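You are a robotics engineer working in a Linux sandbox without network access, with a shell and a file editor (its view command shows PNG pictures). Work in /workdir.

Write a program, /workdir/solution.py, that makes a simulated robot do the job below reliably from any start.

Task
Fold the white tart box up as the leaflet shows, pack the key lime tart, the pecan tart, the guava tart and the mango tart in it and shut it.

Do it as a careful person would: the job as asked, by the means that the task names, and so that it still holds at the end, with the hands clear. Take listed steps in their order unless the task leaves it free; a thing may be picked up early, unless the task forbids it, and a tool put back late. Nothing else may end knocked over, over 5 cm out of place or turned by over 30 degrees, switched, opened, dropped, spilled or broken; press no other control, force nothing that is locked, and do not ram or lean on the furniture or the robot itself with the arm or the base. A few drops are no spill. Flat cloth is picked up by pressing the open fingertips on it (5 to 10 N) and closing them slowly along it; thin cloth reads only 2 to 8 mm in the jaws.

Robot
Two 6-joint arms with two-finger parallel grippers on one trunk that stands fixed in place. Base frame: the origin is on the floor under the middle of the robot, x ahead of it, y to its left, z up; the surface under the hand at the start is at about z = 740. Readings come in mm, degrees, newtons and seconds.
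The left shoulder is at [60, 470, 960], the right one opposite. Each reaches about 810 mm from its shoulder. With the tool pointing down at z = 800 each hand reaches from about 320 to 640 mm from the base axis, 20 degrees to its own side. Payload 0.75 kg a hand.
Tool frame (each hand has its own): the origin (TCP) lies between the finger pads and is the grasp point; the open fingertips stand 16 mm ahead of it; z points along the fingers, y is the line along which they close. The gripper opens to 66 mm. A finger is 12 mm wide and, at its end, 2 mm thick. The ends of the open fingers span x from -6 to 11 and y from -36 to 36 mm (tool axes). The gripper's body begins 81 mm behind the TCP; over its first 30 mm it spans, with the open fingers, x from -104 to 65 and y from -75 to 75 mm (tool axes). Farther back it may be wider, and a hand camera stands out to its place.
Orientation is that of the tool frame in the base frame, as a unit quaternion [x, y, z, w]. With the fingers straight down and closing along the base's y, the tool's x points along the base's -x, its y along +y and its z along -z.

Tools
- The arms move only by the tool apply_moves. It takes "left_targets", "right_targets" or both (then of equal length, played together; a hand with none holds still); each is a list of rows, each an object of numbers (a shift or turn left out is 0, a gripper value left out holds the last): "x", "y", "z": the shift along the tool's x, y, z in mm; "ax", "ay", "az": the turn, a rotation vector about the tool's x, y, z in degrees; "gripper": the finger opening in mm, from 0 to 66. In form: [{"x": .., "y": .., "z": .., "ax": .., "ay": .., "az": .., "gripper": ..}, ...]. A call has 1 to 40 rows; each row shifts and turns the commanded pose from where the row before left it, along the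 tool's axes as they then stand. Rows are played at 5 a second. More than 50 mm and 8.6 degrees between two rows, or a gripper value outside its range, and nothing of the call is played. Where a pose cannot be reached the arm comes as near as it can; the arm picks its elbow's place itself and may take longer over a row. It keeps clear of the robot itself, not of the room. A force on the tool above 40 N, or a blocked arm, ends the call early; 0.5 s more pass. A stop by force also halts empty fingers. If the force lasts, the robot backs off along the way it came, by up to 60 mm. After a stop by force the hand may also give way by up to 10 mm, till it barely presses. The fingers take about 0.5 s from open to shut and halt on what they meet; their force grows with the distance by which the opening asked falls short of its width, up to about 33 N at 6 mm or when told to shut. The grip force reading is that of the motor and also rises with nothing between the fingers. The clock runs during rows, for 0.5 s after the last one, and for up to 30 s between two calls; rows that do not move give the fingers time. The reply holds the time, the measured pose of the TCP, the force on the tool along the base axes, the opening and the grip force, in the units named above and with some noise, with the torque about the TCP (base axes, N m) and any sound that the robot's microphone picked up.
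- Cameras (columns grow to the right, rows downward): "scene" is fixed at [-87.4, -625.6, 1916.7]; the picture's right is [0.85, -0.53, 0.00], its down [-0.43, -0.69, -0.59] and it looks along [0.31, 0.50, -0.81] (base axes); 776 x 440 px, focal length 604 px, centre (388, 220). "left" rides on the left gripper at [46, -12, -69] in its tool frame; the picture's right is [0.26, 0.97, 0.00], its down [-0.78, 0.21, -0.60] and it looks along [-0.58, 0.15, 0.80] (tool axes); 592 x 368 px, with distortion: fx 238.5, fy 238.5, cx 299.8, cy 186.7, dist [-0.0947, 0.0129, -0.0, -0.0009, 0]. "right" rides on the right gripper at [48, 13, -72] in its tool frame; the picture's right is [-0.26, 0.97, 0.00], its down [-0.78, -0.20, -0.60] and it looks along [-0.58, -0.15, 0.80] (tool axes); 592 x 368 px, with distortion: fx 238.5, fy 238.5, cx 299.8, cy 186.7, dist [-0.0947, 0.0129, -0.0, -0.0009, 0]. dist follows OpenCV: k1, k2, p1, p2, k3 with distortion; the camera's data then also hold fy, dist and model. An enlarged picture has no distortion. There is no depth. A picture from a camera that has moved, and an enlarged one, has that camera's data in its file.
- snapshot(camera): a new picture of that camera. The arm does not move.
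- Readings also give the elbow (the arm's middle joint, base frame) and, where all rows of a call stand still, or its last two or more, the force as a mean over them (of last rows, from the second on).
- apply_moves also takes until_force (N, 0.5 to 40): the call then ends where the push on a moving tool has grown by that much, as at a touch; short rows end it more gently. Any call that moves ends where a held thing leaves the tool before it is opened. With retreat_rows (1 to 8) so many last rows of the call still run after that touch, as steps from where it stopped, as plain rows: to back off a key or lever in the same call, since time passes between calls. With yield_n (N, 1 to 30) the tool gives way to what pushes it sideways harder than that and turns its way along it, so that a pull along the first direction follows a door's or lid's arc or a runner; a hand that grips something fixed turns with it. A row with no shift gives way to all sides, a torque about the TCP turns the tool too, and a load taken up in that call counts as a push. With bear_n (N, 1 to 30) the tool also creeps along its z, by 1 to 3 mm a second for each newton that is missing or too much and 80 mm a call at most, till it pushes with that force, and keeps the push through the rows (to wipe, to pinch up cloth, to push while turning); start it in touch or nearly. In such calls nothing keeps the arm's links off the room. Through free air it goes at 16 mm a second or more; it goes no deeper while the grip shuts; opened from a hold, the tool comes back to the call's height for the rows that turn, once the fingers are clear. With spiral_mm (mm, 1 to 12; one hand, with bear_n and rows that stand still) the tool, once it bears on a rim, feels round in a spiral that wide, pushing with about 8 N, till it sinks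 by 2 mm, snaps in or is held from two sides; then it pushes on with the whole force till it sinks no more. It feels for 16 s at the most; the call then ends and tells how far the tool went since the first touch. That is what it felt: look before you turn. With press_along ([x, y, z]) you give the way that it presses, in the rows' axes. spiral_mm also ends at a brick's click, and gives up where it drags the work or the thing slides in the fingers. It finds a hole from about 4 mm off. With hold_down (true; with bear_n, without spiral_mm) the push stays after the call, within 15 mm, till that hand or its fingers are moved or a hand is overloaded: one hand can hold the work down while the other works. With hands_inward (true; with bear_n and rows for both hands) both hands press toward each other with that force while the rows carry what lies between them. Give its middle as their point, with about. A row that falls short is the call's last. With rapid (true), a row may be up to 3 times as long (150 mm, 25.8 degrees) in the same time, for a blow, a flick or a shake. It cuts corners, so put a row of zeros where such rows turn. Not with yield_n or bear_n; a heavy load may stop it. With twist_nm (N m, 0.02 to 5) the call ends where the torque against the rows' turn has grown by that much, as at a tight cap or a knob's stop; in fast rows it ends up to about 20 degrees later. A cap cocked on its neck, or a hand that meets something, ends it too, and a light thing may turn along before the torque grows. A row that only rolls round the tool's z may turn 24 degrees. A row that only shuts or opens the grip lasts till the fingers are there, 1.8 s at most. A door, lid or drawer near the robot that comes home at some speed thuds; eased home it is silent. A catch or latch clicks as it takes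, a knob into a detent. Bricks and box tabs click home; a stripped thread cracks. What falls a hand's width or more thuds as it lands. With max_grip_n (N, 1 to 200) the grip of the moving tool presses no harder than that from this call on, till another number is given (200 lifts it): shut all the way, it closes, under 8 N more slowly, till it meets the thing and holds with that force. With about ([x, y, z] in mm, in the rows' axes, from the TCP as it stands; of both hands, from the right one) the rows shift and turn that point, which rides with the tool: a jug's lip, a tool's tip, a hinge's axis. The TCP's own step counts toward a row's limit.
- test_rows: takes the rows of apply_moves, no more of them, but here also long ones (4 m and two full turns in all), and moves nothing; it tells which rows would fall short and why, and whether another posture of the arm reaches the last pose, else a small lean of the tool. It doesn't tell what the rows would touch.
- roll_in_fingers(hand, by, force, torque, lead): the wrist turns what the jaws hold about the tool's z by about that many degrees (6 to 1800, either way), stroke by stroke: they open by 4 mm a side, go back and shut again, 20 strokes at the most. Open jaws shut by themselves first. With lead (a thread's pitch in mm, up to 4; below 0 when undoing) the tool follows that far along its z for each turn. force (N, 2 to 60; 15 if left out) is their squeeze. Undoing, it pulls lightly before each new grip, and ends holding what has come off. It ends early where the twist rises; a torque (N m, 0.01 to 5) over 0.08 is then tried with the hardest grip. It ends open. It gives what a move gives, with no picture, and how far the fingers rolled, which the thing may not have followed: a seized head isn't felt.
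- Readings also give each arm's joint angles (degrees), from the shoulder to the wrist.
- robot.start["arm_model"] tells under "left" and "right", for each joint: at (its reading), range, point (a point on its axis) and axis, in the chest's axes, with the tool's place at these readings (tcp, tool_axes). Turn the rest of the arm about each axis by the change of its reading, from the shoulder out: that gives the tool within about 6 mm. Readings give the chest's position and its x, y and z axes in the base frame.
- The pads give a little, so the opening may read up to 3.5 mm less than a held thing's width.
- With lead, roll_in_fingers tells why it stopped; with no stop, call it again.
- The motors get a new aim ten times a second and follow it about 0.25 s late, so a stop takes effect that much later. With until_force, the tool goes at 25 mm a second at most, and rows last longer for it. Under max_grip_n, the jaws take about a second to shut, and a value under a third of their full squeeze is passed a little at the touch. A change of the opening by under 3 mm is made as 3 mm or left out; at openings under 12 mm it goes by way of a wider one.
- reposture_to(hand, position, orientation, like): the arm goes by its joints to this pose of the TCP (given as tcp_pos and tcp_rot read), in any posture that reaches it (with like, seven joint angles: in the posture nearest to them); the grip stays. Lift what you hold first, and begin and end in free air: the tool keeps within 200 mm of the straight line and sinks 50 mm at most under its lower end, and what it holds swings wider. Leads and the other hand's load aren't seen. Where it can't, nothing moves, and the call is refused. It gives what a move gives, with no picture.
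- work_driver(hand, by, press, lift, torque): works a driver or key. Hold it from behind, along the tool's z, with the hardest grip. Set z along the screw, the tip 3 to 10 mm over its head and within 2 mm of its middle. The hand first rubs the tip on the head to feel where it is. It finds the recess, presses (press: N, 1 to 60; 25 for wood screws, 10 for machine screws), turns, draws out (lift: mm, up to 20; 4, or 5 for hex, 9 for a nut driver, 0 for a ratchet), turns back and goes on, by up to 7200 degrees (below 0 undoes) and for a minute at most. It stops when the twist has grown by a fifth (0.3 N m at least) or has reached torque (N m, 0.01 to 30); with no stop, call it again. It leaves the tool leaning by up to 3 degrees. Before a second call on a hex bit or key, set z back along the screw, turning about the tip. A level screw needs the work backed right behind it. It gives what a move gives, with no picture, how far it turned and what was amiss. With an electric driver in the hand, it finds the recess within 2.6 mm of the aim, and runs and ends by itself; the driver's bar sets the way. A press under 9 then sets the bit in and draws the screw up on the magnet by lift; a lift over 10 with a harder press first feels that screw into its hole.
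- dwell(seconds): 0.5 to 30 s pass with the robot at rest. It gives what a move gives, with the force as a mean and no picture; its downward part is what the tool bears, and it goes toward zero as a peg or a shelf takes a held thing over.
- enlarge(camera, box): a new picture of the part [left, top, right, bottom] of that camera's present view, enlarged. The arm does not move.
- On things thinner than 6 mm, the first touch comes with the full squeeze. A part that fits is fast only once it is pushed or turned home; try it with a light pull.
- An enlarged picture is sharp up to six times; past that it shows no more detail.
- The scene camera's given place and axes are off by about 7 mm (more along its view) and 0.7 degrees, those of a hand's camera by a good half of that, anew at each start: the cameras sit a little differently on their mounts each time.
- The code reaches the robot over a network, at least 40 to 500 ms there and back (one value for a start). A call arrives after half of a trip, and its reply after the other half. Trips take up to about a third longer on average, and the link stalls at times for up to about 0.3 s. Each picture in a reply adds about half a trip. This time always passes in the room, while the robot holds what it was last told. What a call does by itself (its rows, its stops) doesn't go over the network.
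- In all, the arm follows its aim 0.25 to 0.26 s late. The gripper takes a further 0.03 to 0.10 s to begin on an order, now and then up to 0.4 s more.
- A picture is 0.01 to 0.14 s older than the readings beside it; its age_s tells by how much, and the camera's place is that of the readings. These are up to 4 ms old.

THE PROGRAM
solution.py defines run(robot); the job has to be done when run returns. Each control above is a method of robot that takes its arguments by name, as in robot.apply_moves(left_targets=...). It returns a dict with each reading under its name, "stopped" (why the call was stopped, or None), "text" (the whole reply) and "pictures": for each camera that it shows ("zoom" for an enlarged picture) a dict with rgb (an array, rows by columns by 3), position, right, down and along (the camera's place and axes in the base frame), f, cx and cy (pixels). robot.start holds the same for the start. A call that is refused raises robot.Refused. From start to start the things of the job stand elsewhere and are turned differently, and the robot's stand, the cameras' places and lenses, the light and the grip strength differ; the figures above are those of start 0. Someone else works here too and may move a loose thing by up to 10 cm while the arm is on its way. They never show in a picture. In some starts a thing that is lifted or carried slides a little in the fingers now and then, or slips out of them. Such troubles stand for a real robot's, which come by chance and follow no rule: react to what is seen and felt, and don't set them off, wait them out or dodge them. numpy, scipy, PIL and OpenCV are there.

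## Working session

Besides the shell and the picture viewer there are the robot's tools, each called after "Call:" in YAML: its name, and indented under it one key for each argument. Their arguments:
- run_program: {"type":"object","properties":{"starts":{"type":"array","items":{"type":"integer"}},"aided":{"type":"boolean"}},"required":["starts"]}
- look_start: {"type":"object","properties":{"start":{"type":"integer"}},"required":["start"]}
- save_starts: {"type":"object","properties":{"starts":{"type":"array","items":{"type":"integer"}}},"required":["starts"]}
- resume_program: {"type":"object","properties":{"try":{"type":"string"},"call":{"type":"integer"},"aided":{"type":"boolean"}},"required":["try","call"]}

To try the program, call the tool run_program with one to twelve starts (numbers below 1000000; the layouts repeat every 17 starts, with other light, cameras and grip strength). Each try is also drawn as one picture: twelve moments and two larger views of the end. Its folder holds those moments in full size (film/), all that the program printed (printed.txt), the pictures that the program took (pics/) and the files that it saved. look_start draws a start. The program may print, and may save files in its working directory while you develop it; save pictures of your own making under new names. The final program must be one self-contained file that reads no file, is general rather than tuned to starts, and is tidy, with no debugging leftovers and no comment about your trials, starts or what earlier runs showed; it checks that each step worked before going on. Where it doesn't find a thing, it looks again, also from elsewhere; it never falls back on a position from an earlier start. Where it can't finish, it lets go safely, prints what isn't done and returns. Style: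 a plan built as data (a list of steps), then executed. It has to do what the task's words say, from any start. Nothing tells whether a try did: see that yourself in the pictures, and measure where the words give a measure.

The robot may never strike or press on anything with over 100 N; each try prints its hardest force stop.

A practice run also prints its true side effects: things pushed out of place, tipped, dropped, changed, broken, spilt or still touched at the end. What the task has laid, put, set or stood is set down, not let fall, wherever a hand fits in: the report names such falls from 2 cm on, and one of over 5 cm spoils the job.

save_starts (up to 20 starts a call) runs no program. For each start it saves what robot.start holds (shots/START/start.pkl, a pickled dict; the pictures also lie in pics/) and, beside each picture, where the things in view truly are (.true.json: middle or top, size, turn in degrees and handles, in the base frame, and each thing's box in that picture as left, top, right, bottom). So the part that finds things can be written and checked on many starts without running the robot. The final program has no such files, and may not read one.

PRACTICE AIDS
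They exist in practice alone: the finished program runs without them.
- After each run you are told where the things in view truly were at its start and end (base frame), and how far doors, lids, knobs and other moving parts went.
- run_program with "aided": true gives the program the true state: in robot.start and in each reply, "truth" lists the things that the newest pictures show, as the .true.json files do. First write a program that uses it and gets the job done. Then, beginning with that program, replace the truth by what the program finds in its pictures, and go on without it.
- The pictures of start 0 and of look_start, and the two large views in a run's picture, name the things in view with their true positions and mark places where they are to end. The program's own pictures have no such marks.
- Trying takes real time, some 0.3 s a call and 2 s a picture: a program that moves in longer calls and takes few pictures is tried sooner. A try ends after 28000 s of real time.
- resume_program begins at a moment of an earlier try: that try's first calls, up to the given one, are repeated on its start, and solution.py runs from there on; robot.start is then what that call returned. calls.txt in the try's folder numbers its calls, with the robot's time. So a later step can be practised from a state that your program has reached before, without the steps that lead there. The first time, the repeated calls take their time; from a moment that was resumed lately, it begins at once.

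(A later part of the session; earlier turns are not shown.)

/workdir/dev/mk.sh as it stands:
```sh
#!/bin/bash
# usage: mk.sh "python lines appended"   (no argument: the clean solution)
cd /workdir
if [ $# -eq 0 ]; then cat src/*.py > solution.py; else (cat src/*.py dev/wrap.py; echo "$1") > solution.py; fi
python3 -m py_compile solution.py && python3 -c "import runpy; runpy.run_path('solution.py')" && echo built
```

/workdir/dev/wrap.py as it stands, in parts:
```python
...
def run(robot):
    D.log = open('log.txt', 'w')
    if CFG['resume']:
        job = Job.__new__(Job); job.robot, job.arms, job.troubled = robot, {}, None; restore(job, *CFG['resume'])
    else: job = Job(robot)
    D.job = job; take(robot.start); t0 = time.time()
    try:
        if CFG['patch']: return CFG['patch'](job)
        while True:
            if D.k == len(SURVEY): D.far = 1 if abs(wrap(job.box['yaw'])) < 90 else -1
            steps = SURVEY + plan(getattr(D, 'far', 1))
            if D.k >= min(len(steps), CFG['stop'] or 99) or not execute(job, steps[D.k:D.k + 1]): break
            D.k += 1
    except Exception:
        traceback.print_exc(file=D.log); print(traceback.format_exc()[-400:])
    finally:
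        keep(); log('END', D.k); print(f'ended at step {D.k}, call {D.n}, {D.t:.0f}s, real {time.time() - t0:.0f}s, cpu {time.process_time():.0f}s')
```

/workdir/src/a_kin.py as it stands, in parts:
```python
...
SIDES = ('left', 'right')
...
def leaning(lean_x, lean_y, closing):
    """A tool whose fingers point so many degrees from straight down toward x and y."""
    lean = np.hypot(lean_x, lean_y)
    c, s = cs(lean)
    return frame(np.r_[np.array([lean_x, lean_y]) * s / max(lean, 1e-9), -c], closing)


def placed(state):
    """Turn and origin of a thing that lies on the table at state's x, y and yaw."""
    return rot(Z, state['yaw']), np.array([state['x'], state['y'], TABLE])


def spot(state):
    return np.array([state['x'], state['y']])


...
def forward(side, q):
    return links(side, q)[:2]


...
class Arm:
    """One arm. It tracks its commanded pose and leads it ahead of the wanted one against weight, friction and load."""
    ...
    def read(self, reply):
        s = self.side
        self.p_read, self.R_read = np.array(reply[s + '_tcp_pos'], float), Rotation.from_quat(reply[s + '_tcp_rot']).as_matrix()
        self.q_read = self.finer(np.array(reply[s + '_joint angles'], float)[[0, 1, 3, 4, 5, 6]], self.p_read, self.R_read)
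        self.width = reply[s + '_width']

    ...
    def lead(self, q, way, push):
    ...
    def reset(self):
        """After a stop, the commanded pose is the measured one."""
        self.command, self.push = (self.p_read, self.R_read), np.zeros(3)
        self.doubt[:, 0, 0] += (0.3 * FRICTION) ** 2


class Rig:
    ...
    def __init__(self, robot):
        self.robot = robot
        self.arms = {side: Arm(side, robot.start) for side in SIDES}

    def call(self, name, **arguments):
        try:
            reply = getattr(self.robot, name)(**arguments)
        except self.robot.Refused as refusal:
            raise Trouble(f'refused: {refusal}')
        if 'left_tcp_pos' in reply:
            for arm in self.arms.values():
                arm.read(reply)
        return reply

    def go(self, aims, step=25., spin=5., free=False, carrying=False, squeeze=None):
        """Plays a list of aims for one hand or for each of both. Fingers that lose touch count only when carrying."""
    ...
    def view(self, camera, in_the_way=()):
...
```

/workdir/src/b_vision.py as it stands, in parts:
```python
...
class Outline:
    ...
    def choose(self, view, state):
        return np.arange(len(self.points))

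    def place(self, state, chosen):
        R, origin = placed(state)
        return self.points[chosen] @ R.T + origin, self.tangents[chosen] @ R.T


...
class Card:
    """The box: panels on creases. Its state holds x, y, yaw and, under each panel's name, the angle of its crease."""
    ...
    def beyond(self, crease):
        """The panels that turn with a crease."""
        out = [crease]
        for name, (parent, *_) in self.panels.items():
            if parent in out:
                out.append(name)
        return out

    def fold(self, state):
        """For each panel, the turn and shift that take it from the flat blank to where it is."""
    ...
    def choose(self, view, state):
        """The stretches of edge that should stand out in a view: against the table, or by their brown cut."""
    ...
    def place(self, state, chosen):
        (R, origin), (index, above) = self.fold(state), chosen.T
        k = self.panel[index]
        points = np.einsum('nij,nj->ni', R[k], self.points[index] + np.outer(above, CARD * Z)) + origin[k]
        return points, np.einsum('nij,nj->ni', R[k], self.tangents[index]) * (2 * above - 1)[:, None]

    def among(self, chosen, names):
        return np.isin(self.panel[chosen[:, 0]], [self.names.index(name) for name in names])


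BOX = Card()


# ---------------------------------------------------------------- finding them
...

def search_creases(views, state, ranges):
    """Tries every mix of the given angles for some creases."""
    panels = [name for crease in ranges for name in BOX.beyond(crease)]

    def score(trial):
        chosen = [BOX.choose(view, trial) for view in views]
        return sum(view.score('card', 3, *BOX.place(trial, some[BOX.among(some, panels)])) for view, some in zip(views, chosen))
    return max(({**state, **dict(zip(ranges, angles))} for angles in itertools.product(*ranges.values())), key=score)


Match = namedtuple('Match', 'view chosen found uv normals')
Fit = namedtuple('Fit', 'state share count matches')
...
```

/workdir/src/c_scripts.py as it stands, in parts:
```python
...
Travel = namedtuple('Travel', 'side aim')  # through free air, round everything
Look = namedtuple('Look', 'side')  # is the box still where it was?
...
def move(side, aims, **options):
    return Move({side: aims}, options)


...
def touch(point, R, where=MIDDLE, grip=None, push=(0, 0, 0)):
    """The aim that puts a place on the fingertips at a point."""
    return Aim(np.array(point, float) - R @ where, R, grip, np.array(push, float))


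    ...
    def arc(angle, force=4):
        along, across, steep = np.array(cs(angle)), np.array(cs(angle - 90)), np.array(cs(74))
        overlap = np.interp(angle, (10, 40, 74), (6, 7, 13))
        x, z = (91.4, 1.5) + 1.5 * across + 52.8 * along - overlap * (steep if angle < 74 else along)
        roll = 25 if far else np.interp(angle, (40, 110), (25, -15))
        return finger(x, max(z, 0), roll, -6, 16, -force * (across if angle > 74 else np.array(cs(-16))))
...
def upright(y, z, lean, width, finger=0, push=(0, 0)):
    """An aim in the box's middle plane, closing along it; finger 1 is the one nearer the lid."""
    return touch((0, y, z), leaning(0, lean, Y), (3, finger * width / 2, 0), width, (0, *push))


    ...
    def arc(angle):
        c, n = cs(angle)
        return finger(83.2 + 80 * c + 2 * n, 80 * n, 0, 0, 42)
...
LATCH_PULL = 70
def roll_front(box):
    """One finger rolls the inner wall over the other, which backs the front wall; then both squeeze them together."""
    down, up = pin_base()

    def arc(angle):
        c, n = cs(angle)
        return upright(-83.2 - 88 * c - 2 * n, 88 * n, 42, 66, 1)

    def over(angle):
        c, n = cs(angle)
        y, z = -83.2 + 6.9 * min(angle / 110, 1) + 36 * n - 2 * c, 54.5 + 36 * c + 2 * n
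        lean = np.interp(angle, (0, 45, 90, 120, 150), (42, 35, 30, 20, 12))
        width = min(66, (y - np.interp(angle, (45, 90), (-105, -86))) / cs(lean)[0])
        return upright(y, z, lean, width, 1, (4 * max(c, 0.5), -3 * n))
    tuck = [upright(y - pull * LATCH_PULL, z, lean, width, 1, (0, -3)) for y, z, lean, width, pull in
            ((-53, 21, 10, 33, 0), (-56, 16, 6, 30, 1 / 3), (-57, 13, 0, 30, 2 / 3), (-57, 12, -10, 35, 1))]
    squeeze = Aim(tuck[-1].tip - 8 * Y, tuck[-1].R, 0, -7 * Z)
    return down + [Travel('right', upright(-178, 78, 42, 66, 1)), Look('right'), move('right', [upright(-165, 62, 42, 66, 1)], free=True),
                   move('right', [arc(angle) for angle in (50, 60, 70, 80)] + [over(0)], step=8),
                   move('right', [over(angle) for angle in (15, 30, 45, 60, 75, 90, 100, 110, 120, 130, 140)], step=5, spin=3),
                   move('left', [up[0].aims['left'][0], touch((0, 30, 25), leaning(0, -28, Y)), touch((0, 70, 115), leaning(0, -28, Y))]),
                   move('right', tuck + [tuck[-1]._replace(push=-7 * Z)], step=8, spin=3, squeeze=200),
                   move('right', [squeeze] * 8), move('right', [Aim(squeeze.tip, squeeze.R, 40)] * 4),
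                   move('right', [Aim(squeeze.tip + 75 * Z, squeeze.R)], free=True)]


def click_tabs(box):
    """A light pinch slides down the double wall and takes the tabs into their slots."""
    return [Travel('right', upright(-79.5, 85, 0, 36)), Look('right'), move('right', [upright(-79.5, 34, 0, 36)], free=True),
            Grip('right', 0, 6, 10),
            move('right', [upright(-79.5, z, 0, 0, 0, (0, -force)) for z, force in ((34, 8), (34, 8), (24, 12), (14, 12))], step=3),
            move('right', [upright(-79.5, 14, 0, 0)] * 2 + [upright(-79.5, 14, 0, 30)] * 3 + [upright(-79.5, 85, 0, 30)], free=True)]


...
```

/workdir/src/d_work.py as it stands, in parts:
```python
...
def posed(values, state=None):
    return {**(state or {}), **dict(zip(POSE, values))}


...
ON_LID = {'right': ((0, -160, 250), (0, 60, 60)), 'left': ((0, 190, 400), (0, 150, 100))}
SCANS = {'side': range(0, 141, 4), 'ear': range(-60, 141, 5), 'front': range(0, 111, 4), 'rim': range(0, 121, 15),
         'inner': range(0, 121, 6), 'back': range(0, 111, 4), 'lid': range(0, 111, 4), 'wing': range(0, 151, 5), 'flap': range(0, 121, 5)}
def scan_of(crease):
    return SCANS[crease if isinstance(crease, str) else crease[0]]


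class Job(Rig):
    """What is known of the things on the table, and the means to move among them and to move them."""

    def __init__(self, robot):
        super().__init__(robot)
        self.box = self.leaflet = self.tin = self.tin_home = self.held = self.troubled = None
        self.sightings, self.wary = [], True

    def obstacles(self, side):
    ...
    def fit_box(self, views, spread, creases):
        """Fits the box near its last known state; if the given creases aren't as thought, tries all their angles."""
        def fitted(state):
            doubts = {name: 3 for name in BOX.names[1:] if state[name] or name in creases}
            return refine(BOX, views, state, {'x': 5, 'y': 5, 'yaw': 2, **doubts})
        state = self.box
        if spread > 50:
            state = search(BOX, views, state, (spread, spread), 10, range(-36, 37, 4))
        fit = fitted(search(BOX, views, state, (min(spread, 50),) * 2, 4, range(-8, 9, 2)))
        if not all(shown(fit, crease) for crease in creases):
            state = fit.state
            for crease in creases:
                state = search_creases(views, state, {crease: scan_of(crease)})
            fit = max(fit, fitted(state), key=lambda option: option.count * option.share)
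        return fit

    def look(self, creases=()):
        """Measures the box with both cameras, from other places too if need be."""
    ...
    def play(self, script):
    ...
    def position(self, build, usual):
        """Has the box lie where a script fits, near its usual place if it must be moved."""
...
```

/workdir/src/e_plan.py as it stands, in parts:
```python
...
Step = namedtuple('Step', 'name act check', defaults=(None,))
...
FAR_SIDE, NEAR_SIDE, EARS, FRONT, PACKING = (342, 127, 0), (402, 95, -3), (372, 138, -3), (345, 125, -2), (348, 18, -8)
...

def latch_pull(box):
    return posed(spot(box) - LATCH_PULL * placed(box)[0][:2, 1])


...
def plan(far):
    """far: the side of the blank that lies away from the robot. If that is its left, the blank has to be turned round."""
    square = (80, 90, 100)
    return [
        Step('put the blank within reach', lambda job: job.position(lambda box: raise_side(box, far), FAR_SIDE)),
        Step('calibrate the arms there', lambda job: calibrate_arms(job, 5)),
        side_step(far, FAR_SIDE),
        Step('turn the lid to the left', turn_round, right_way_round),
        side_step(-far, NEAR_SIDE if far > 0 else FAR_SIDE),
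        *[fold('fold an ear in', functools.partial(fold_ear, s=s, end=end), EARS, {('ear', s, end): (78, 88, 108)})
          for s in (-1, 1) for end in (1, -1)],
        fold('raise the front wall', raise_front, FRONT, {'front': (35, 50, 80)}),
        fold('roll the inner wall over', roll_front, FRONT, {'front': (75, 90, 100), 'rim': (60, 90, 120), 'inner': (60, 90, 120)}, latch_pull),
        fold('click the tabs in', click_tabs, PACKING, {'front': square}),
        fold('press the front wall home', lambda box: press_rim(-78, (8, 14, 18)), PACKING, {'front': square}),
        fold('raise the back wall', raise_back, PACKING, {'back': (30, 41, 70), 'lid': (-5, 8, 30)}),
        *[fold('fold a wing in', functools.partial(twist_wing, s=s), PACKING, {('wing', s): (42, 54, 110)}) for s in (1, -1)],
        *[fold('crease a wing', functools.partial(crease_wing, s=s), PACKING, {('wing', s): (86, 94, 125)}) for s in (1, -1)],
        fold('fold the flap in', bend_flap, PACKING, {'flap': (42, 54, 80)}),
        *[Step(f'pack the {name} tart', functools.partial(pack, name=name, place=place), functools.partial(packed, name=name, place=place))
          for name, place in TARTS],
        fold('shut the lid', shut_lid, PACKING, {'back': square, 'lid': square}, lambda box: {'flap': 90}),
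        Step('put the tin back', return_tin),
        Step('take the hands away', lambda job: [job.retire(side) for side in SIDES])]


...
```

```bash
cd /workdir; for r in 044 045 047 048; do echo == $r; cut -c1-220 runs/${r}_start13/printed.txt | sed 's/ls=[0-9.]* //;s/l[fb]e=[0-9.]* //g;s/r[fb]e=[0-9.]* *//g;s/rs=[0-9.]*//' | head -14; done; awk '/^def run/{f=1} f' runs/048_start13/solution.py | cut -c1-200 | head;  awk '/^def latch/{f=1} f' runs/047_start13/solution.py | cut -c1-200 | tail -18; sed -n 129,143p dev/steps.py
```

```text
== 044
#94 t=264.6 R [  3.2 -54.5 100.9] e=[ 0.7 -1.3 -0.9] F=[-4.3 -7.8  1.5] w=65.9 | box 350,130,0 1 t0 iw=4.2 fw=90.0 wt=5.1 
#95 t=268.0 R [   3.4 -173.6   82. ] e=[ 0.6  1.2 -0.1] F=[ 4.9  5.7 -3.4] w=65.9 | box 350,130,0 1 t0 iw=1.4 fw=47.7 wt=1.4 
#97 t=273.7 R [  0.3 -93.9  83.1] e=[-2.7  1.2  1.5] F=[-5.4 -7.5  2.2] w=26.6 | box 350,130,0 1 t0 iw=2.2 fw=88.2 wt=2.9 
#98 t=275.8 R [  1.9 -79.2  68. ] e=[-1.1  1.4  3.6] F=[-5.  -8.6  5.4] w=59.5 | box 350,130,0 1 t0 iw=13.1 fw=90.5 wt=29.4 
#99 t=277.9 R [  1.9 -65.2  43.6] e=[-1.1 -1.6 -0.1] F=[ -6.4 -10.2   5.1] w=51.0 | box 350,130,0 1 t0 iw=12.6 fw=90.5 wt=75.6 
#100 t=280.1 R [  2.  -63.7  33.9] e=[-1.   1.1  3.2] F=[ -6.2 -10.4   5.4] w=45.2 | box 350,130,0 1 t0 iw=12.0 fw=90.5 wt=97.0 
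#101 t=281.5 R [  2.4 -65.1  30.9] e=[-0.6  3.5  7.2] F=[ -7.2 -11.8   7.8] w=35.8 | box 350,130,0 1 t0 iw=25.0 fw=90.5 wt=98.4 
#103 t=285.0 L [  0.5  59.8 108. ] e=[ 0.5 -0.2 -2. ] F=[ 5.7 -4.2 -3.9] w=0.1 | box 350,130,0 1 t0 iw=25.5 fw=90.5 wt=98.3 
STOP stopped in row 2 (right hand): the held thing left the tool; the commanded pose is now the measured one []
#104 t=286.8 R [  2.4 -71.4  20. ] e=[0. 0. 0.] F=[ 0.5 -1.   0.4] w=23.2 | box 350,129,0 1 t0 iw=58.2 fw=90.4 wt=97.6 
#105 t=288.4 R [  2.4 -72.4  24.5] e=[0.  3.3 6.7] F=[ -7.1 -11.6   2.4] w=19.3 | box 351,127,3 1 t1 iw=65.3 fw=88.9 wt=95.3 
#106 t=290.4 R [  1.9 -72.6  24. ] e=[0.7 3.5 6.1] F=[-0.1 -0.2  2.8] w=19.5 | box 351,127,2 1 t1 iw=66.0 fw=88.9 wt=94.7 
#107 t=291.9 R [  1.9 -69.4  24.7] e=[0.8 3.4 6.8] F=[-0.6 -1.8  0.8] w=28.4 | box 351,124,1 1 t0 iw=56.2 fw=88.2 wt=90.2 
#108 t=293.6 R [  1.8 -63.5  96.1] e=[-0.   3.   8.2] F=[-0.5 -0.4 -5.2] w=28.4 | box 350,117,56 2 t11 iw=53.3 fw=87.9 wt=88.9 
== 045
#104 t=288.4 R [  2.7 -70.9  13.4] e=[-0.7  2.4  2.6] F=[ 5.8 11.6 -0.4] w=22.3 | box 350,126,1 1 t0 iw=65.5 fw=88.9 wt=95.1 
#105 t=290.2 R [  2.3 -71.6  13.2] e=[-1.2  1.2  2.4] F=[ 6.2 13.1 -0.2] w=21.7 | box 349,123,1 1 t0 iw=68.4 fw=88.9 wt=93.0 
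#107 t=292.7 R [  2.8 -76.6   8.3] e=[-0.5 -2.8 -2.5] F=[ 7.3 13.5 -2.1] w=59.6 | box 350,125,1 1 t0 iw=36.6 fw=57.4 wt=56.9 
#108 t=294.2 R [  4.3 -79.5  82. ] e=[ 1.9 -0.7  1.3] F=[ 5.1  6.7 -2.8] w=59.5 | box 350,129,1 1 t0 iw=36.6 fw=52.1 wt=56.7 
== 047
#104 t=289.2 R [  2.5 -68.8  12.5] e=[-1.7 -1.3 -2.6] F=[ -7.  -11.2   2.8] w=34.3 | box 350,53,0 1 t0 iw=55.5 fw=90.5 wt=97.8 
#105 t=290.5 R [  1.9 -69.1   9.2] e=[-2.1 -2.3 -5.9] F=[-2.8 -5.8  6.2] w=34.0 | box 350,53,0 1 t0 iw=58.2 fw=90.5 wt=97.8 
#106 t=293.0 R [  1.6 -78.8  11.3] e=[-2.3 -2.1 -3.7] F=[2.9 5.6 0.3] w=9.0 | box 350,55,5 1 t3 iw=109.2 fw=90.4 wt=70.9 
#108 t=295.4 R [  2.6 -79.2  12.8] e=[-1.3 -3.2 -2.2] F=[-0.3 -0.5 -3.4] w=39.8 | box 350,54,1 1 t0 iw=108.6 fw=89.8 wt=69.8 
#109 t=296.9 R [  4.9 -77.1  84.2] e=[ 0.9 -1.  -0.9] F=[-0.4 -1.5 -3.5] w=39.8 | box 350,54,1 1 t0 iw=108.6 fw=89.8 wt=69.8 
== 048
#111 t=299.7 R [  4.5 -80.8  23.6] e=[ 1.5 -1.3 -0.4] F=[0.6 3.1 2.6] w=35.8 | box 350,54,1 1 t0 iw=108.6 fw=89.8 wt=69.8 
#112 t=301.8 R [  2.7 -78.5  21.5] e=[-0.4 -1.7 -2.5] F=[0.2 0.8 1.5] w=11.9 | box 350,51,1 1 t0 iw=108.8 fw=89.8 wt=69.6 
#113 t=303.5 R [  2.4 -78.6  20.4] e=[-0.7 -2.3 -3.6] F=[ 0.4 -0.1  9.6] w=8.8 | box 349,51,1 1 t0 iw=102.0 fw=89.7 wt=78.3 
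TEXT ['heard: click, click']
#114 t=305.7 R [  0.4 -78.4  10.3] e=[ -3.7  -5.2 -13.7] F=[ 3.1  6.1 10.9] w=9.0 | box 348,48,1 1 t0 iw=99.4 fw=89.6 wt=81.0 
#115 t=307.4 R [ -0.6 -78.4   1.5] e=[ -6.6  -8.9 -22.5] F=[ 3.3  6.1 14.6] w=9.0 | box 347,44,0 1 t0 iw=99.2 fw=89.9 wt=81.2 
#116 t=309.7 R [ -0.8 -78.4   1.9] e=[ -6.3  -8.9 -18.1] F=[-1.  -1.2 -2.3] w=9.0 | box 347,44,1 1 t0 iw=99.2 fw=89.7 wt=81.2 
#117 t=312.0 R [  5.7 -71.8  75.3] e=[ 0.  -2.   0.3] F=[-1.7 -1.1 -4. ] w=30.0 | box 347,44,1 1 t0 iw=98.0 fw=89.5 wt=81.1 
#118 t=315.7 R [  6.8 -71.2  58.2] e=[ 1.1 -1.3  1.2] F=[1.5 0.6 2.5] w=0.6 | box 347,44,1 1 t0 iw=98.0 fw=89.5 wt=81.1 
#119 t=317.4 R [  5.5 -72.7  53.5] e=[-0.2 -3.2 -3.5] F=[ 0.9  1.1 10.9] w=0.3 | box 347,44,1 1 t0 iw=98.0 fw=89.6 wt=81.1 
#120 t=319.1 R [  5.5 -72.4  52.2] e=[-0.2 -3.1 -4.8] F=[-0.8 -2.9 17.6] w=0.1 | box 347,44,1 1 t0 iw=88.1 fw=89.5 wt=91.1 
#121 t=320.8 R [  5.6 -72.6  51.6] e=[-0.1 -3.3 -5.4] F=[ 1.9  1.6 25. ] w=0.0 | box 347,44,1 1 t0 iw=85.5 fw=89.6 wt=94.9 
#122 t=324.0 R [  5.5 -20.2 110.6] e=[-0.4 -0.3  0.6] F=[-0.5 -0.7 -3.2] w=0.6 | box 347,44,1 1 t0 iw=85.5 fw=89.5 wt=93.7 
#123 t=326.0 R [  5.3 -19.1 113.4] e=[-0.6  0.8  3.4] F=[ 0.4  0.7 -3.5] w=65.9 | box 347,44,1 1 t0 iw=85.5 fw=89.5 wt=93.7 
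def run(robot):
    d=rig(robot,13,('047',110)); b=Bx(d); d.mute=('back',)
    P=lambda z,w,F=None,L=0:F_(b,-79.5,z,L,w,0,F)
    d.go(right=[P(75,36),P(24,36)],free=True)
    d.go(right=[P(24,0)]*6,max_grip_n=10)
    for f in (8,16,22): d.go(right=[P(24,0,(0,-f))]*3)
    d.go(right=[P(20,0,(0,0))]*2); d.go(right=[P(20,30)]*3+[P(75,30)])
    d.go(right=[P(75,0)]*3+[P(60,0),P(57,0)],step=6)
    for f in (8,16,22): d.go(right=[P(57,0,(0,-f))]*3)
    d.go(right=[P(57,0),F_(b,-30,110,10,0)]); d.go(right=[F_(b,-30,110,10,66)]*3)
    d.go(right=[over(p) for p in (120,130,140)]+[W(-53,21,9,33,(-2,-3)),W(-57,15,4,32,(-5,-3)),W(-60,12,0,32,(-8,0))],step=4,spin=3)
    d.go(right=[W(-66,12,-2,32,(-11,1)),W(-74,12,-3,32,(-11,1))],step=3)
    d.go(right=[W(-74,12,-3,32,(-16,1))]*3,step=3)
    d.go(right=[W(-74,12,-3,32,(0,0)),W(-65,12,-3,32,(0,0))],step=3)
    d.go(right=[up(d,'right',70)])
def latch(d,dy=-70,L=-10,down=7):
    b=Bx(d); d.mute=('back',)
    def W(y,z,lean,w,s=0,F=(0,-3)): return F_(b,y+s,z,lean,w,1,F)
    d.go(right=[W(-53,21,10,33),W(-56,16,6,30,dy/3),W(-57,13,0,30,dy*2/3),W(-57,12,L,35,dy)],step=8,spin=3,max_grip_n=200)
    d.go(right=[W(-57,12,L,35,dy,(0,-down))])
    p,R=d.arm['right'].tip(d.arm['right'].q); p=p+b.V(0,-8,0)
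    d.go(right=[(p,R,0,(0,0,-down))]*8)
    d.call('snapshot',camera='right')
    d.go(right=[(p,R,40,(0,0,0))]*4)
    d.go(right=[up(d,'right',70)])
def run(robot):
    d=rig(robot,13,('044',103)); latch(d)
    d.call('snapshot',camera='right')
def roll2(d):
    b=Bx(d); d.mute=('back',)
    def over(p,r=36,F=None):
        c,n=cs(p); y=-83.2+6.9*min(p/110,1)+r*n-2*c; z=54.5+r*c+2*n; lean=np.interp(p,(0,45,90,120,150,180),(42,35,30,20,12,6))
        Ly=np.interp(p,(45,90),(-105,-86)); return F_(b,y,z,lean,min(66,(y-Ly)/cs(lean)[0]),1,F or (4*max(c,0.5),-3*n))
    def arc(a,r=88): c,n=cs(a); return F_(b,-83.2-r*c-2*n,r*n,42,66,1)
    d.go(right=[F_(b,-175,75,42,66,1),F_(b,-165,62,42,66,1)],free=True,quiet=True)
    d.go(right=[arc(a) for a in (50,60,70,80)]+[over(0)],step=8)
    for ps in ((15,30,45),(60,75,90),(100,110,120),(130,140)): d.go(right=[over(p) for p in ps],step=5,spin=3)
    d.call('snapshot',camera='right')
    d.go(left=[up(d,'left',15),(b.P(0,60,110),None)])
    for ps in ((150,160),(170,178)): d.go(right=[over(p,F=(0,-3)) for p in ps],step=5,spin=3)
    d.go(right=[(None,None,0,(0,0,-3))]*5,max_grip_n=15)
    d.go(right=[(None,None,30)]*3)
    d.go(right=[up(d,'right',70)])
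```

```bash
cd /workdir; python3 - <<'E'
p='src/a_kin.py'; s=open(p).read()
s=s.replace('''        """After a stop, the commanded pose is the measured one."""
        self.command, self.push = (self.p_read, self.R_read), np.zeros(3)
''','''        """A stop makes the measured pose the commanded one, and the arm then hangs a little below that."""
        self.push = np.zeros(3)
        self.command = forward(self.side, self.q_read + self.lead(self.q_read, np.zeros(6), self.push))
''')
s=s.replace('''        self.arms = {side: Arm(side, robot.start) for side in SIDES}
''','''        self.arms = {side: Arm(side, robot.start) for side in SIDES}
        self.clicks = 0
''')
s=s.replace('''                arm.read(reply)
        return reply
''','''                arm.read(reply)
        self.clicks += ' '.join(re.findall(r'heard:.*', reply.get('text') or '')).count('click')
        return reply
''')
open(p,'w').write(s)

p='src/c_scripts.py'; s=open(p).read()
a=s.index('    tuck = [upright(y - pull'); b=s.index('def click_tabs')
s=s[:a]+'''    if box['rim'] + box['inner'] < 50:
        start = [upright(-178, 78, 42, 66, 1), upright(-165, 62, 42, 66, 1)]
        rise, first = [arc(angle) for angle in (50, 60, 70, 80)] + [over(0)], 15
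    else:
        start = [over(75)._replace(tip=over(75).tip + shift) for shift in ((0, -70, 45), (0, -50, 0))]
        rise, first = [over(75)], 90
    tuck = [upright(y - pull * LATCH_PULL, z, lean, width, 1, (0, -3)) for y, z, lean, width, pull in
            ((-53, 21, 10, 33, 0), (-56, 17, 6, 30, 1 / 3), (-57, 15, 0, 30, 2 / 3), (-57, 15, -10, 35, 1))]

    def pinch(z, lean, width, force=0):
        return upright(-80 - LATCH_PULL, z, lean, width, 0, (0, -force))
    return down + [Travel('right', start[0]), Look('right'), move('right', start[1:], free=True), move('right', rise, step=8),
                   move('right', [over(angle) for angle in [*range(first, 91, 15), 100, 110, 120, 130, 140]], step=5, spin=3),
                   move('left', [up[0].aims['left'][0], touch((0, 30, 25), leaning(0, -28, Y)), touch((0, 70, 115), leaning(0, -28, Y))]),
                   move('right', tuck + [tuck[-1]._replace(push=-6 * Z)], step=8, spin=3, squeeze=200),
                   move('right', [pinch(18, -10, 0, 6)] * 6 + [pinch(18, 0, 0, 6)], spin=3),
                   move('right', [pinch(18, 0, 0, 6)] * 3 + [pinch(12, 0, 0, 12), pinch(3, 0, 0, 12), pinch(3, 0, 0, 12)], step=3, squeeze=10),
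                   move('right', [pinch(5, 0, 0)] + [pinch(5, 0, 30)] * 3 + [pinch(85, 0, 30)], free=True)]


'''+s[b:]
open(p,'w').write(s)

p='src/b_vision.py'; s=open(p).read()
a=s.index('def search_creases'); b=s.index("Match = namedtuple")
s=s[:a]+'''def search_crease(views, state, crease):
    """Tries all the angles that a crease may have; the front wall's rim and inner wall curl alike."""
    def score(trial):
        chosen = [BOX.choose(view, trial) for view in views]
        return sum(view.score('card', 3, *BOX.place(trial, some[BOX.among(some, BOX.beyond(crease))])) for view, some in zip(views, chosen))
    curls = [{'rim': angle, 'inner': angle} for angle in (0, 45, 60, 90)] if crease == 'front' else [{}]
    least, most = CREASE_RANGES[crease if isinstance(crease, str) else crease[0]]
    return max(({**state, crease: angle, **curl} for angle in range(least, most + 1, 4) for curl in curls), key=score)


'''+s[b:]
s=s.replace('''BOX = Card()
''','''BOX = Card()
CREASE_RANGES = {'side': (0, 140), 'ear': (-60, 140), 'front': (0, 110), 'back': (0, 110), 'lid': (0, 110), 'wing': (0, 150), 'flap': (0, 120)}
''')
open(p,'w').write(s)

p='src/d_work.py'; s=open(p).read()
a=s.index("SCANS = {"); b=s.index("class Job")
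s=s[:a]+"\n\n"+s[b:]
s=s.replace("state = search_creases(views, state, {crease: scan_of(crease)})","state = search_crease(views, state, crease)")
open(p,'w').write(s)

p='src/e_plan.py'; s=open(p).read()
s=s.replace("""{'front': (75, 90, 100), 'rim': (60, 90, 120), 'inner': (60, 90, 120)}, latch_pull),
        fold('click the tabs in', click_tabs, PACKING, {'front': square}),
""","""{'front': square}, rolled),
        Step('click the tabs in', click_in, lambda job: job.clicks >= 2),
""")
s=s.replace('''def latch_pull(box):
    return posed(spot(box) - LATCH_PULL * placed(box)[0][:2, 1])
''','''def rolled(box):
    return posed(spot(box) - LATCH_PULL * placed(box)[0][:2, 1], {'rim': 82, 'inner': 98})


def click_in(job):
    if job.clicks < 2:
        job.position(click_tabs, PACKING)
        job.play(click_tabs(job.box))
        job.look()
''')
open(p,'w').write(s)
E
sed -i "s/job.robot, job.arms, job.troubled = robot, {}, None;/job.robot, job.arms, job.troubled, job.clicks = robot, {}, None, 0;/" dev/wrap.py
dev/mk.sh "CFG.update(help=True,resume=('062_start13',236))"
```

```text
built
```

Call:
resume_program:
  try: "062_start13"
  call: 236
  aided: true

```text
start 13: the program ran to its end; ended at 1299 s after 292 calls; force stops 0; side effects: none; picture: runs/063_start13/film.png
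truly, at the start (base frame, mm): white tart box middle [410.0, 72.0, 741.0], turned -7.0 degrees; key lime tart middle [544.0, -239.0, 754.0], turned 113.0 degrees; white tart box inside top [410.0, 74.0, 743.0], turned -7.0 degrees; pecan tart middle [511.0, -164.0, 754.0], turned 138.0 degrees; guava tart middle [469.0, -272.0, 754.0], turned 163.0 degrees; mango tart middle [436.0, -196.0, 754.0], turned -172.0 degrees; small baking tin middle [490.0, -218.0, 744.0], turned 113.0 degrees; white tart box left side middle [292.0, 87.0, 741.0], turned to 0.0 degrees (shut 90.0, open 0.0); white tart box left front ear middle [279.0, -20.0, 741.0], turned to -0.0 degrees (shut 90.0, open 0.0); white tart box left back ear middle [306.0, 194.0, 741.0], turned to 0.0 degrees (shut 90.0, open 0.0); white tart box inner wall middle [389.0, -94.0, 741.0], turned to -0.0 degrees (shut 90.0, open 0.0); white tart box front wall middle [396.0, -35.0, 741.0], turned to -0.0 degrees (shut 90.0, open 0.0); white tart box wall top middle [392.0, -65.0, 741.0], turned to -0.0 degrees (shut 90.0, open 0.0); white tart box back wall middle [423.0, 180.0, 741.0], turned to -0.0 degrees (shut 90.0, open 0.0); white tart box left lid wing middle [330.0, 299.0, 741.0], turned to 0.0 degrees (shut 90.0, open 0.0); white tart box right front ear middle [513.0, -49.0, 741.0], turned to -0.0 degrees (shut 90.0, open 0.0)
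truly, at the end (base frame, mm): white tart box inside top [354.0, 18.0, 743.0], turned -8.0 degrees; small baking tin middle [490.0, -218.0, 744.0], turned 113.0 degrees; white tart box back wall middle [366.0, 98.0, 768.0], turned to 87.6 degrees (shut 90.0, open 0.0); white tart box wall top middle [343.0, -61.0, 794.0], turned to 90.9 degrees (shut 90.0, open 0.0); white tart box front wall middle [342.0, -64.0, 768.0], turned to 89.5 degrees (shut 90.0, open 0.0); white tart box inner wall middle [343.0, -57.0, 768.0], turned to 88.3 degrees (shut 90.0, open 0.0); white tart box lid flap middle [344.0, -53.0, 772.0], turned to 87.3 degrees (shut 90.0, open 0.0); white tart box lid middle [355.0, 24.0, 794.0], turned to 92.4 degrees (shut 90.0, open 0.0)
truly, parts that move: white tart box left side turns from 90 (shut) to 0 (open) degrees: 0 at the start, 0 to 159.3 on the way, 89.9 at the end; white tart box left front ear turns from 90 (shut) to 0 (open) degrees: -0 at the start, -73.1 to 153.3 on the way, 89.6 at the end; white tart box left back ear turns from 90 (shut) to 0 (open) degrees: 0 at the start, -73 to 153.1 on the way, 89.5 at the end; white tart box inner wall turns from 90 (shut) to 0 (open) degrees: -0 at the start, -0 to 110.3 on the way, 88.3 at the end; white tart box front wall turns from 90 (shut) to 0 (open) degrees: -0 at the start, -2 to 90.5 on the way, 89.5 at the end; white tart box wall top turns from 90 (shut) to 0 (open) degrees: -0 at the start, -0.1 to 97.1 on the way, 90.9 at the end; white tart box back wall turns from 90 (shut) to 0 (open) degrees: -0 at the start, -1.3 to 90.5 on the way, 87.6 at the end; white tart box left lid wing turns from 90 (shut) to 0 (open) degrees: 0 at the start, 0 to 161.4 on the way, 95.5 at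 the end
ended at step 31, call 528, 1299s, real 893s, cpu 28s
```

```bash
cd /workdir; grep -v "   go" runs/063_start13/log.txt | cut -c1-200 | sed 's/ err / /' | head -110; awk '/STEP 15/{c++} /STEP 16/{c++} c==1' runs/063_start13/log.txt | grep " go R" | cut -c1-150 | tail -7
```

```text
#236 t=628 STEP 15 roll the inner wall over
#238 t=631   refine box left 0.97/33 [343.5 125.4  -1.5] moved [-2.  -0.5  0.3] side-=-3.1 x=-6.0 y=-0.8 yaw=+0.1
#242 t=639   refine box right 0.43/24 [347.5 126.   -1.7] moved [2.  0.2 0. ] side-=-3.1 x=-2.1 y=+0.9 yaw=-0.1
#245 t=651 TEXT ['stopped in row 20 (right hand): the held thing left the tool; the commanded pose is now the measured one']
#256 t=675   fit(44) 0.88/256 x=344.3 y=52.5 yaw=-1.1 front=89.0 ['63/0.85'] rim=+5.2 inner=-4.1 side-=-4.3 x=-4.0 y=+0.3 yaw=-0.2 0.5s
#256 t=675   -> ok 
#256 t=675 STEP 16 click the tabs in
#259 t=684   refine box right 0.93/40 [343.9  51.7  -1.1] moved [-0.3 -0.8 -0. ] rim=+5.2 inner=-4.1 side-=-4.3 x=-4.3 y=-0.5 yaw=-0.3
#262 t=692 TEXT ['heard: click, click']
#267 t=701   fit(44) 0.90/254 x=343.0 y=50.3 yaw=-0.9 [] side-=-4.3 x=-3.5 y=+0.1 yaw=+0.1 0.5s
#267 t=701   -> ok 
#267 t=701 STEP 17 press the front wall home
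#270 t=711   refine box right 0.88/165 [343.   50.   -0.9] moved [-0.  -0.3 -0. ] side-=-4.3 x=-3.5 y=-0.2 yaw=+0.1
#279 t=728   fit(44) 0.94/299 x=342.9 y=50.2 yaw=-0.9 front=89.2 ['59/0.95'] rim=-8.7 inner=+9.8 side-=-4.5 x=-3.3 y=+0.2 yaw=-0.2 0.5s
#279 t=728 HELP rim=91.1 inner=88.2
#279 t=728   -> ok 
#279 t=728 STEP 18 raise the back wall
#283 t=744   refine box right 0.95/40 [342.3  48.5  -0.8] moved [-0.6 -1.7  0. ] side-=-4.5 x=-4.0 y=-1.4 yaw=-0.1
#298 t=788   fit(44) 0.75/299 x=340.8 y=49.2 yaw=-0.8 back=39.6 lid=1.1 ['124/0.70', '94/0.65'] side-=-2.8 x=-4.6 y=-0.3 yaw=-0.1 1.6s
#298 t=788   -> ok 
#298 t=788 STEP 19 fold a wing in
#300 t=795   refine box right 0.54/56 [341.3  51.   -0.8] moved [0.5 1.8 0.1] side-=-2.8 x=-4.0 y=+1.6 yaw=-0.1
#305 t=810   refine box left 0.65/142 [342.7  54.8  -0.5] moved [1.9 5.6 0.3] side-=-2.8 x=-3.8 y=+3.1 yaw=-0.0
#317 t=839   fit(44) 0.81/311 x=342.8 y=52.1 yaw=-0.3 wing+=53.1 ['70/1.00'] side-=-3.8 x=-3.7 y=-0.1 yaw=+0.1 0.6s
#317 t=839   -> ok 
#317 t=839 STEP 20 fold a wing in
#317 t=839 CARRY [342.8  52.1  -0.3] -> [348.  18.  -8.]
#320 t=849   refine box left 0.73/45 [342.1  52.6  -0.3] moved [-0.7  0.5 -0.1] side-=-3.8 x=-4.4 y=+0.4 yaw=-0.0
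#329 t=864   fit(44) 0.78/294 x=350.1 y=19.3 yaw=-7.8 [] side-=-3.3 x=-4.3 y=+0.4 yaw=-0.0 0.5s
#331 t=873   refine box right 0.53/56 [350.6  20.1  -7.9] moved [ 0.4  0.8 -0.1] side-=-3.3 x=-3.9 y=+1.2 yaw=-0.1
#335 t=882   refine box left 0.59/134 [350.5  20.4  -7.8] moved [ 0.3  1.1 -0. ] side-=-3.3 x=-3.7 y=+1.7 yaw=-0.2
#347 t=908   fit(44) 0.81/284 x=350.1 y=18.1 yaw=-7.8 wing-=53.1 ['45/1.00'] side-=-3.9 x=-3.9 y=-0.1 yaw=-0.1 0.6s
#347 t=908   -> ok 
#347 t=908 STEP 21 crease a wing
#349 t=912   refine box right 0.50/54 [350.8  19.4  -7.9] moved [ 0.7  1.2 -0.1] side-=-3.9 x=-3.2 y=+1.2 yaw=-0.1
#353 t=919   refine box left 0.69/140 [351.8  19.8  -7.6] moved [1.7 1.7 0.2] side-=-3.9 x=-2.2 y=+1.6 yaw=+0.2
#364 t=948   fit(44) 0.75/304 x=349.1 y=17.1 yaw=-7.9 wing+=95.0 ['50/1.00'] side-=-3.6 x=-4.5 y=-0.5 yaw=-0.2 0.6s
#364 t=948   -> ok 
#364 t=948 STEP 22 crease a wing
#366 t=952   refine box right 0.65/77 [349.5  18.2  -8. ] moved [ 0.4  1.1 -0.1] side-=-3.6 x=-4.0 y=+0.5 yaw=-0.3
#370 t=962   refine box left 0.58/82 [350.4  16.3  -7.4] moved [ 1.3 -0.8  0.5] side-=-3.5 x=-3.9 y=-2.3 yaw=+0.2
#381 t=990   fit(44) 0.76/311 x=350.4 y=19.0 yaw=-7.8 wing-=51.4 ['26/0.96'] side-=-3.5 wing-=-3.3 x=-4.2 y=-0.2 yaw=+0.1 1.4s
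#381 t=990   -> FAILED 
#381 t=990 STEP 22 crease a wing
#383 t=995   refine box right 0.61/71 [350.9  20.3  -8. ] moved [ 0.5  1.3 -0.1] side-=-3.5 x=-3.6 y=+1.2 yaw=-0.2
#387 t=1005   refine box left 0.53/76 [350.8  20.4  -7.3] moved [0.4 1.4 0.5] side-=-3.5 x=-3.7 y=+1.2 yaw=+0.5
#391 t=1016 TEXT ['stopped in row 2 (left hand): the held thing left the tool; the commanded pose is now the measured one']
#400 t=1037   fit(44) 0.73/303 x=350.7 y=18.7 yaw=-8.0 wing-=96.1 ['23/0.70'] side-=-3.8 x=-3.9 y=-0.5 yaw=-0.1 0.6s
#400 t=1037   -> ok 
#400 t=1037 STEP 23 fold the flap in
#402 t=1041   refine box right 0.73/92 [351.1  19.9  -8. ] moved [ 0.4  1.2 -0.1] side-=-3.8 x=-3.6 y=+0.7 yaw=-0.1
#406 t=1048   refine box left 0.93/105 [349.6  24.1  -8. ] moved [-1.1  5.4  0. ] side-=-3.8 x=-5.1 y=+4.7 yaw=-0.0
#418 t=1072   fit(44) 0.73/300 x=351.3 y=19.5 yaw=-8.0 flap=54.1 ['33/0.54'] lid=-2.8 side-=-3.9 x=-3.7 y=-0.1 yaw=+0.0 1.4s
#418 t=1072   fit(150) 0.73/300 x=351.3 y=19.5 yaw=-8.0 flap=54.1 ['33/0.54'] lid=-2.8 side-=-3.9 x=-3.7 y=-0.1 yaw=+0.0 1.9s
#422 t=1081   fit(44) 0.76/356 x=350.7 y=20.1 yaw=-8.0 flap=55.0 ['58/0.74'] lid=-3.0 x=-4.3 y=+0.9 yaw=-0.3 0.6s
#422 t=1081   -> ok 
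#422 t=1081 STEP 24 pack the key lime tart
#425 t=1089   tarts ['key lime 1.00 [-4.4 -1.6]', 'pecan 1.00 [-3.7 -2.2]', 'guava 0.72 [-3.9  0.2]', 'mango 0.64 [-3.  -2.9]']
#427 t=1091   tarts ['key lime 1.00 [-4.3 -2.2]']
#434 t=1104   refine box right 0.60/59 [351.2  19.7  -7.9] moved [ 0.5 -0.4  0.1] lid=-3.0 side-=-4.1 x=-3.8 y=+0.1 yaw=+0.1
#441 t=1117   tarts ['key lime 1.00 [-3.8 -1.7]']
#441 t=1117   -> ok 
#441 t=1117 STEP 25 pack the pecan tart
#443 t=1121   tarts ['mango 1.00 [-3.8 -2.5]', 'pecan 1.00 [-4.2 -2.4]', 'guava 0.86 [-4.1 -0.3]']
#445 t=1124   tarts ['pecan 1.00 [-3.9 -2. ]']
#454 t=1138   refine box right 0.64/81 [350.7  20.1  -8.3] moved [ 0.   0.  -0.3] side-=-4.1 x=-4.3 y=+0.5 yaw=-0.3
#463 t=1152   tarts ['pecan 1.00 [-4.2 -2.1]']
#463 t=1152   -> ok 
#463 t=1152 STEP 26 pack the guava tart
#465 t=1156   tarts ['mango 1.00 [-3.9 -2.3]', 'guava 1.00 [-4.8 -0.6]']
#467 t=1160   tarts ['guava 1.00 [-4.5 -1.8]']
#473 t=1171   refine box right 0.71/64 [351.3  19.6  -7.9] moved [ 0.6 -0.5  0.1] lid=-3.0 side-=-4.1 x=-3.7 y=-0.0 yaw=+0.1
#480 t=1184   tarts ['guava 1.00 [-3.4 -0.5]']
#480 t=1184   -> ok 
#480 t=1184 STEP 27 pack the mango tart
#482 t=1189   tarts ['mango 0.64 [-3.1 -3. ]']
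#484 t=1191   tarts ['mango 1.00 [-4.  -2.3]']
#493 t=1205   refine box right 0.65/82 [350.7  20.   -8.4] moved [ 0.  -0.1 -0.3] side-=-4.1 x=-4.0 y=+0.4 yaw=-0.2
#502 t=1220   tarts ['mango 1.00 [-3.7 -1.2]']
#502 t=1220   -> ok 
#502 t=1220 STEP 28 shut the lid
#505 t=1230   refine box right 0.58/57 [350.5  20.4  -8.1] moved [-0.1  0.4 -0.1] lid=-3.0 side-=-4.1 x=-4.2 y=+0.8 yaw=+0.1
#524 t=1285   fit(44) 0.85/214 x=350.4 y=17.9 yaw=-8.4 back=89.9 lid=90.2 ['131/0.98', '89/0.98'] flap=+2.7 x=-3.9 y=-0.3 yaw=+0.1 0.6s
#524 t=1285   -> ok 
#524 t=1285 STEP 29 put the tin back
#527 t=1294   refine tin right 0.97/57 [ 485.5 -219.3   23.3] moved [ 1.1 -0.1  0.1] ([490.0, -218.0], 113.0)
#527 t=1294   -> ok 
#527 t=1294 STEP 30 take the hands away
#528 t=1299   -> ok 
#528 t=1299 END 31
#247 t=654    go R [  1.4 -67.4  24.4] e=[-1.6  1.4  0.7] w=36.0 | front=90 rim=97 inner=39 side-=90 x=351 y=127 yaw=-1
#247 t=654    go R [  1.4 -67.4  24.4] e=[-1.6  1.4  0.7] w=36.0 | front=90 rim=97 inner=39 side-=90 x=351 y=127 yaw=-1
#249 t=662    go R [   0.4 -146.4    7.9] e=[ -2.6  -2.1 -10.1] w=35.0 | front=89 rim=97 inner=58 side-=90 x=349 y=52 yaw=-1
#250 t=664    go R [  -1.3 -155.5    3.9] e=[ -4.3  -5.5 -14.1] w=8.1 | front=90 rim=70 inner=110 side-=90 x=347 y=51 yaw=-1
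#251 t=667    go R [  -0.9 -155.4    3. ] e=[-3.9 -5.4 -0. ] w=8.7 | front=90 rim=75 inner=105 side-=90 x=347 y=51 yaw=-1
#252 t=670    go R [   1.9 -150.3   81.1] e=[-1.1 -0.3 -3.9] w=29.7 | front=90 rim=77 inner=102 side-=90 x=348 y=52 yaw=-1
#253 t=673    go R [  26.  -137.9  143.1] e=[ 0.   0.7 -0.7] w=65.7 | rim=77 inner=102 x=348 y=52 yaw=-1
```

View /workdir/runs/063_start13/film.png

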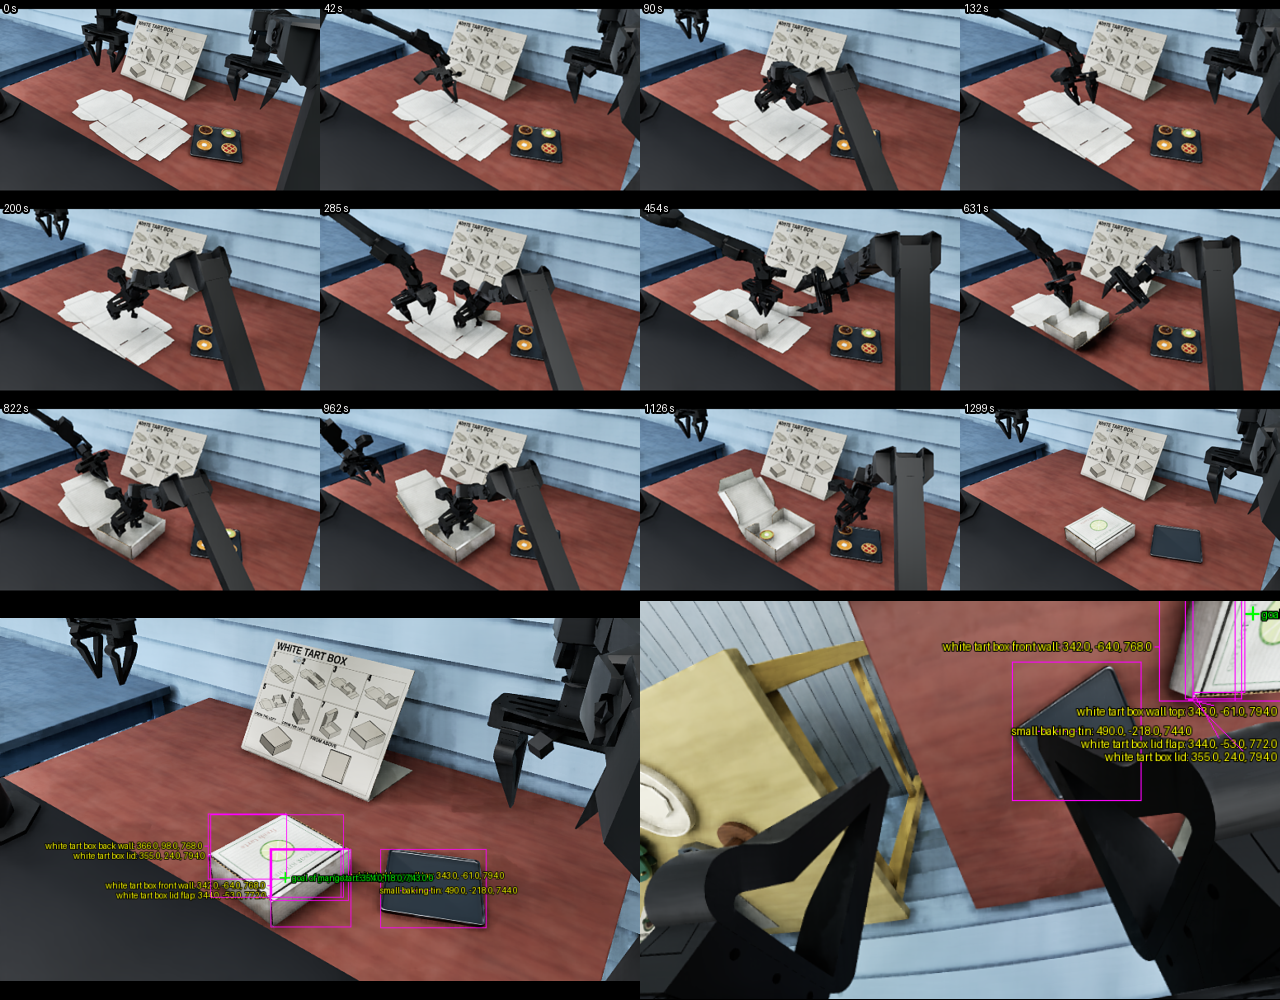

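```bash
cd /workdir; awk '/STEP 21/{c=1} /STEP 23/{c=0} c==1' runs/063_start13/log.txt | grep " go L\|STEP\|TEXT" | cut -c1-150 | sed 's/ x=.*//'; ls runs/063_start13 | tr '\n' ' ' | cut -c1-600
```

```text
#347 t=908 STEP 21 crease a wing
#352 t=919    go L [125.4 303.2 154.7] e=[ 0.5 -0.3  1.1] w=65.9 |
#354 t=922    go L [125.8 233.3  81.7] e=[1.  1.  1.2] w=65.9 |
#355 t=925    go L [ 85.2 190.8 123.1] e=[0.2 0.3 1.9] w=48.2 | back=47
#356 t=929    go L [ 66.1 185.4 127.6] e=[-0.6  0.3  1.1] w=27.2 | back=46 wing+=139
#357 t=935    go L [ 65.  183.5 129.3] e=[-1.8 -1.6  2.8] w=11.8 | back=50 wing+=163
#358 t=937    go L [ 64.9 183.4 129.6] e=[-1.8 -1.7  3.1] w=60.3 | wing+=95
#359 t=940    go L [ 88.9 247.3 208.6] e=[-1.7  0.7 -0.3] w=65.9 |
#362 t=948    go L [  0.9 178.9 303.9] e=[0.4 0.2 1.2] w=65.9 |
#364 t=948 STEP 22 crease a wing
#369 t=962    go L [-123.   295.9  164.4] e=[-0.7 -1.2 -0. ] w=65.9 |
#371 t=965    go L [-120.7  228.3   91.3] e=[1.6 0.2 1.9] w=65.9 |
#372 t=968    go L [-85.4 185.  126.8] e=[-2.9 -0.3 -2. ] w=48.0 | back=48
#373 t=971    go L [-57.3 185.  131.8] e=[3.9 2.5 0.5] w=26.0 | back=58
#374 t=977    go L [-55.7 183.7 134.1] e=[5.5 1.2 2.8] w=13.0 | back=58
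#375 t=980    go L [-55.3 184.1 133.9] e=[6.  1.6 2.6] w=59.5 | back=62 lid=3
#376 t=982    go L [-86.1 241.6 214.5] e=[-0.4  1.2 -2.1] w=65.9 |
#379 t=990    go L [  0.1 179.2 302.1] e=[-0.2  0.5 -0.6] w=65.9 |
#381 t=990 STEP 22 crease a wing
#386 t=1005    go L [-122.8  296.6  164.7] e=[-0.5 -0.3 -0.1] w=65.9 |
#388 t=1008    go L [-121.3  228.4   90.6] e=[0.9 0.3 1.1] w=65.9 |
#389 t=1010    go L [-83.1 185.7 127.5] e=[-0.6  0.6 -1.4] w=48.0 | back=47
#390 t=1014    go L [-61.3 182.8 130.7] e=[-0.1  0.4 -0.6] w=25.5 | back=47 wing-=139
#391 t=1016 TEXT ['stopped in row 2 (left hand): the held thing left the tool; the commanded pose is now the measured one']
#393 t=1024    go L [-58.6 183.4 132.3] e=[2.7 1.1 1. ] w=12.5 | back=50 wing-=161
#393 t=1024    go L [-58.6 183.4 132.3] e=[2.7 1.1 1. ] w=12.5 | back=50 wing-=161
#394 t=1026    go L [-59.7 183.5 131.4] e=[ 1.6  1.1 -0. ] w=59.6 | wing-=96
#395 t=1028    go L [-86.2 240.9 213.6] e=[-0.5  0.8 -3.2] w=65.7 |
#398 t=1037    go L [  1.7 178.9 302.4] e=[ 1.2  0.2 -0.3] w=65.7 |
calls.txt film film.png log.txt pics printed.txt solution.py states.pkl view0238.pkl view0242.pkl view0255.pkl view0256.pkl view0259.pkl view0266.pkl view0267.pkl view0270.pkl view0278.pkl view0279.pkl view0283.pkl view0297.pkl view0298.pkl view0300.pkl view0305.pkl view0316.pkl view0317.pkl view0320.pkl view0328.pkl view0329.pkl view0331.pkl view0335.pkl view0346.pkl view0347.pkl view0349.pkl view0353.pkl view0363.pkl view0364.pkl view0366.pkl view0370.pkl view0380.pkl view0381.pkl view0383.pkl view0387.pkl view0399.pkl view0400.pkl view0402.pkl view0406.pkl view0417.pkl view0418.pkl view0421
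```

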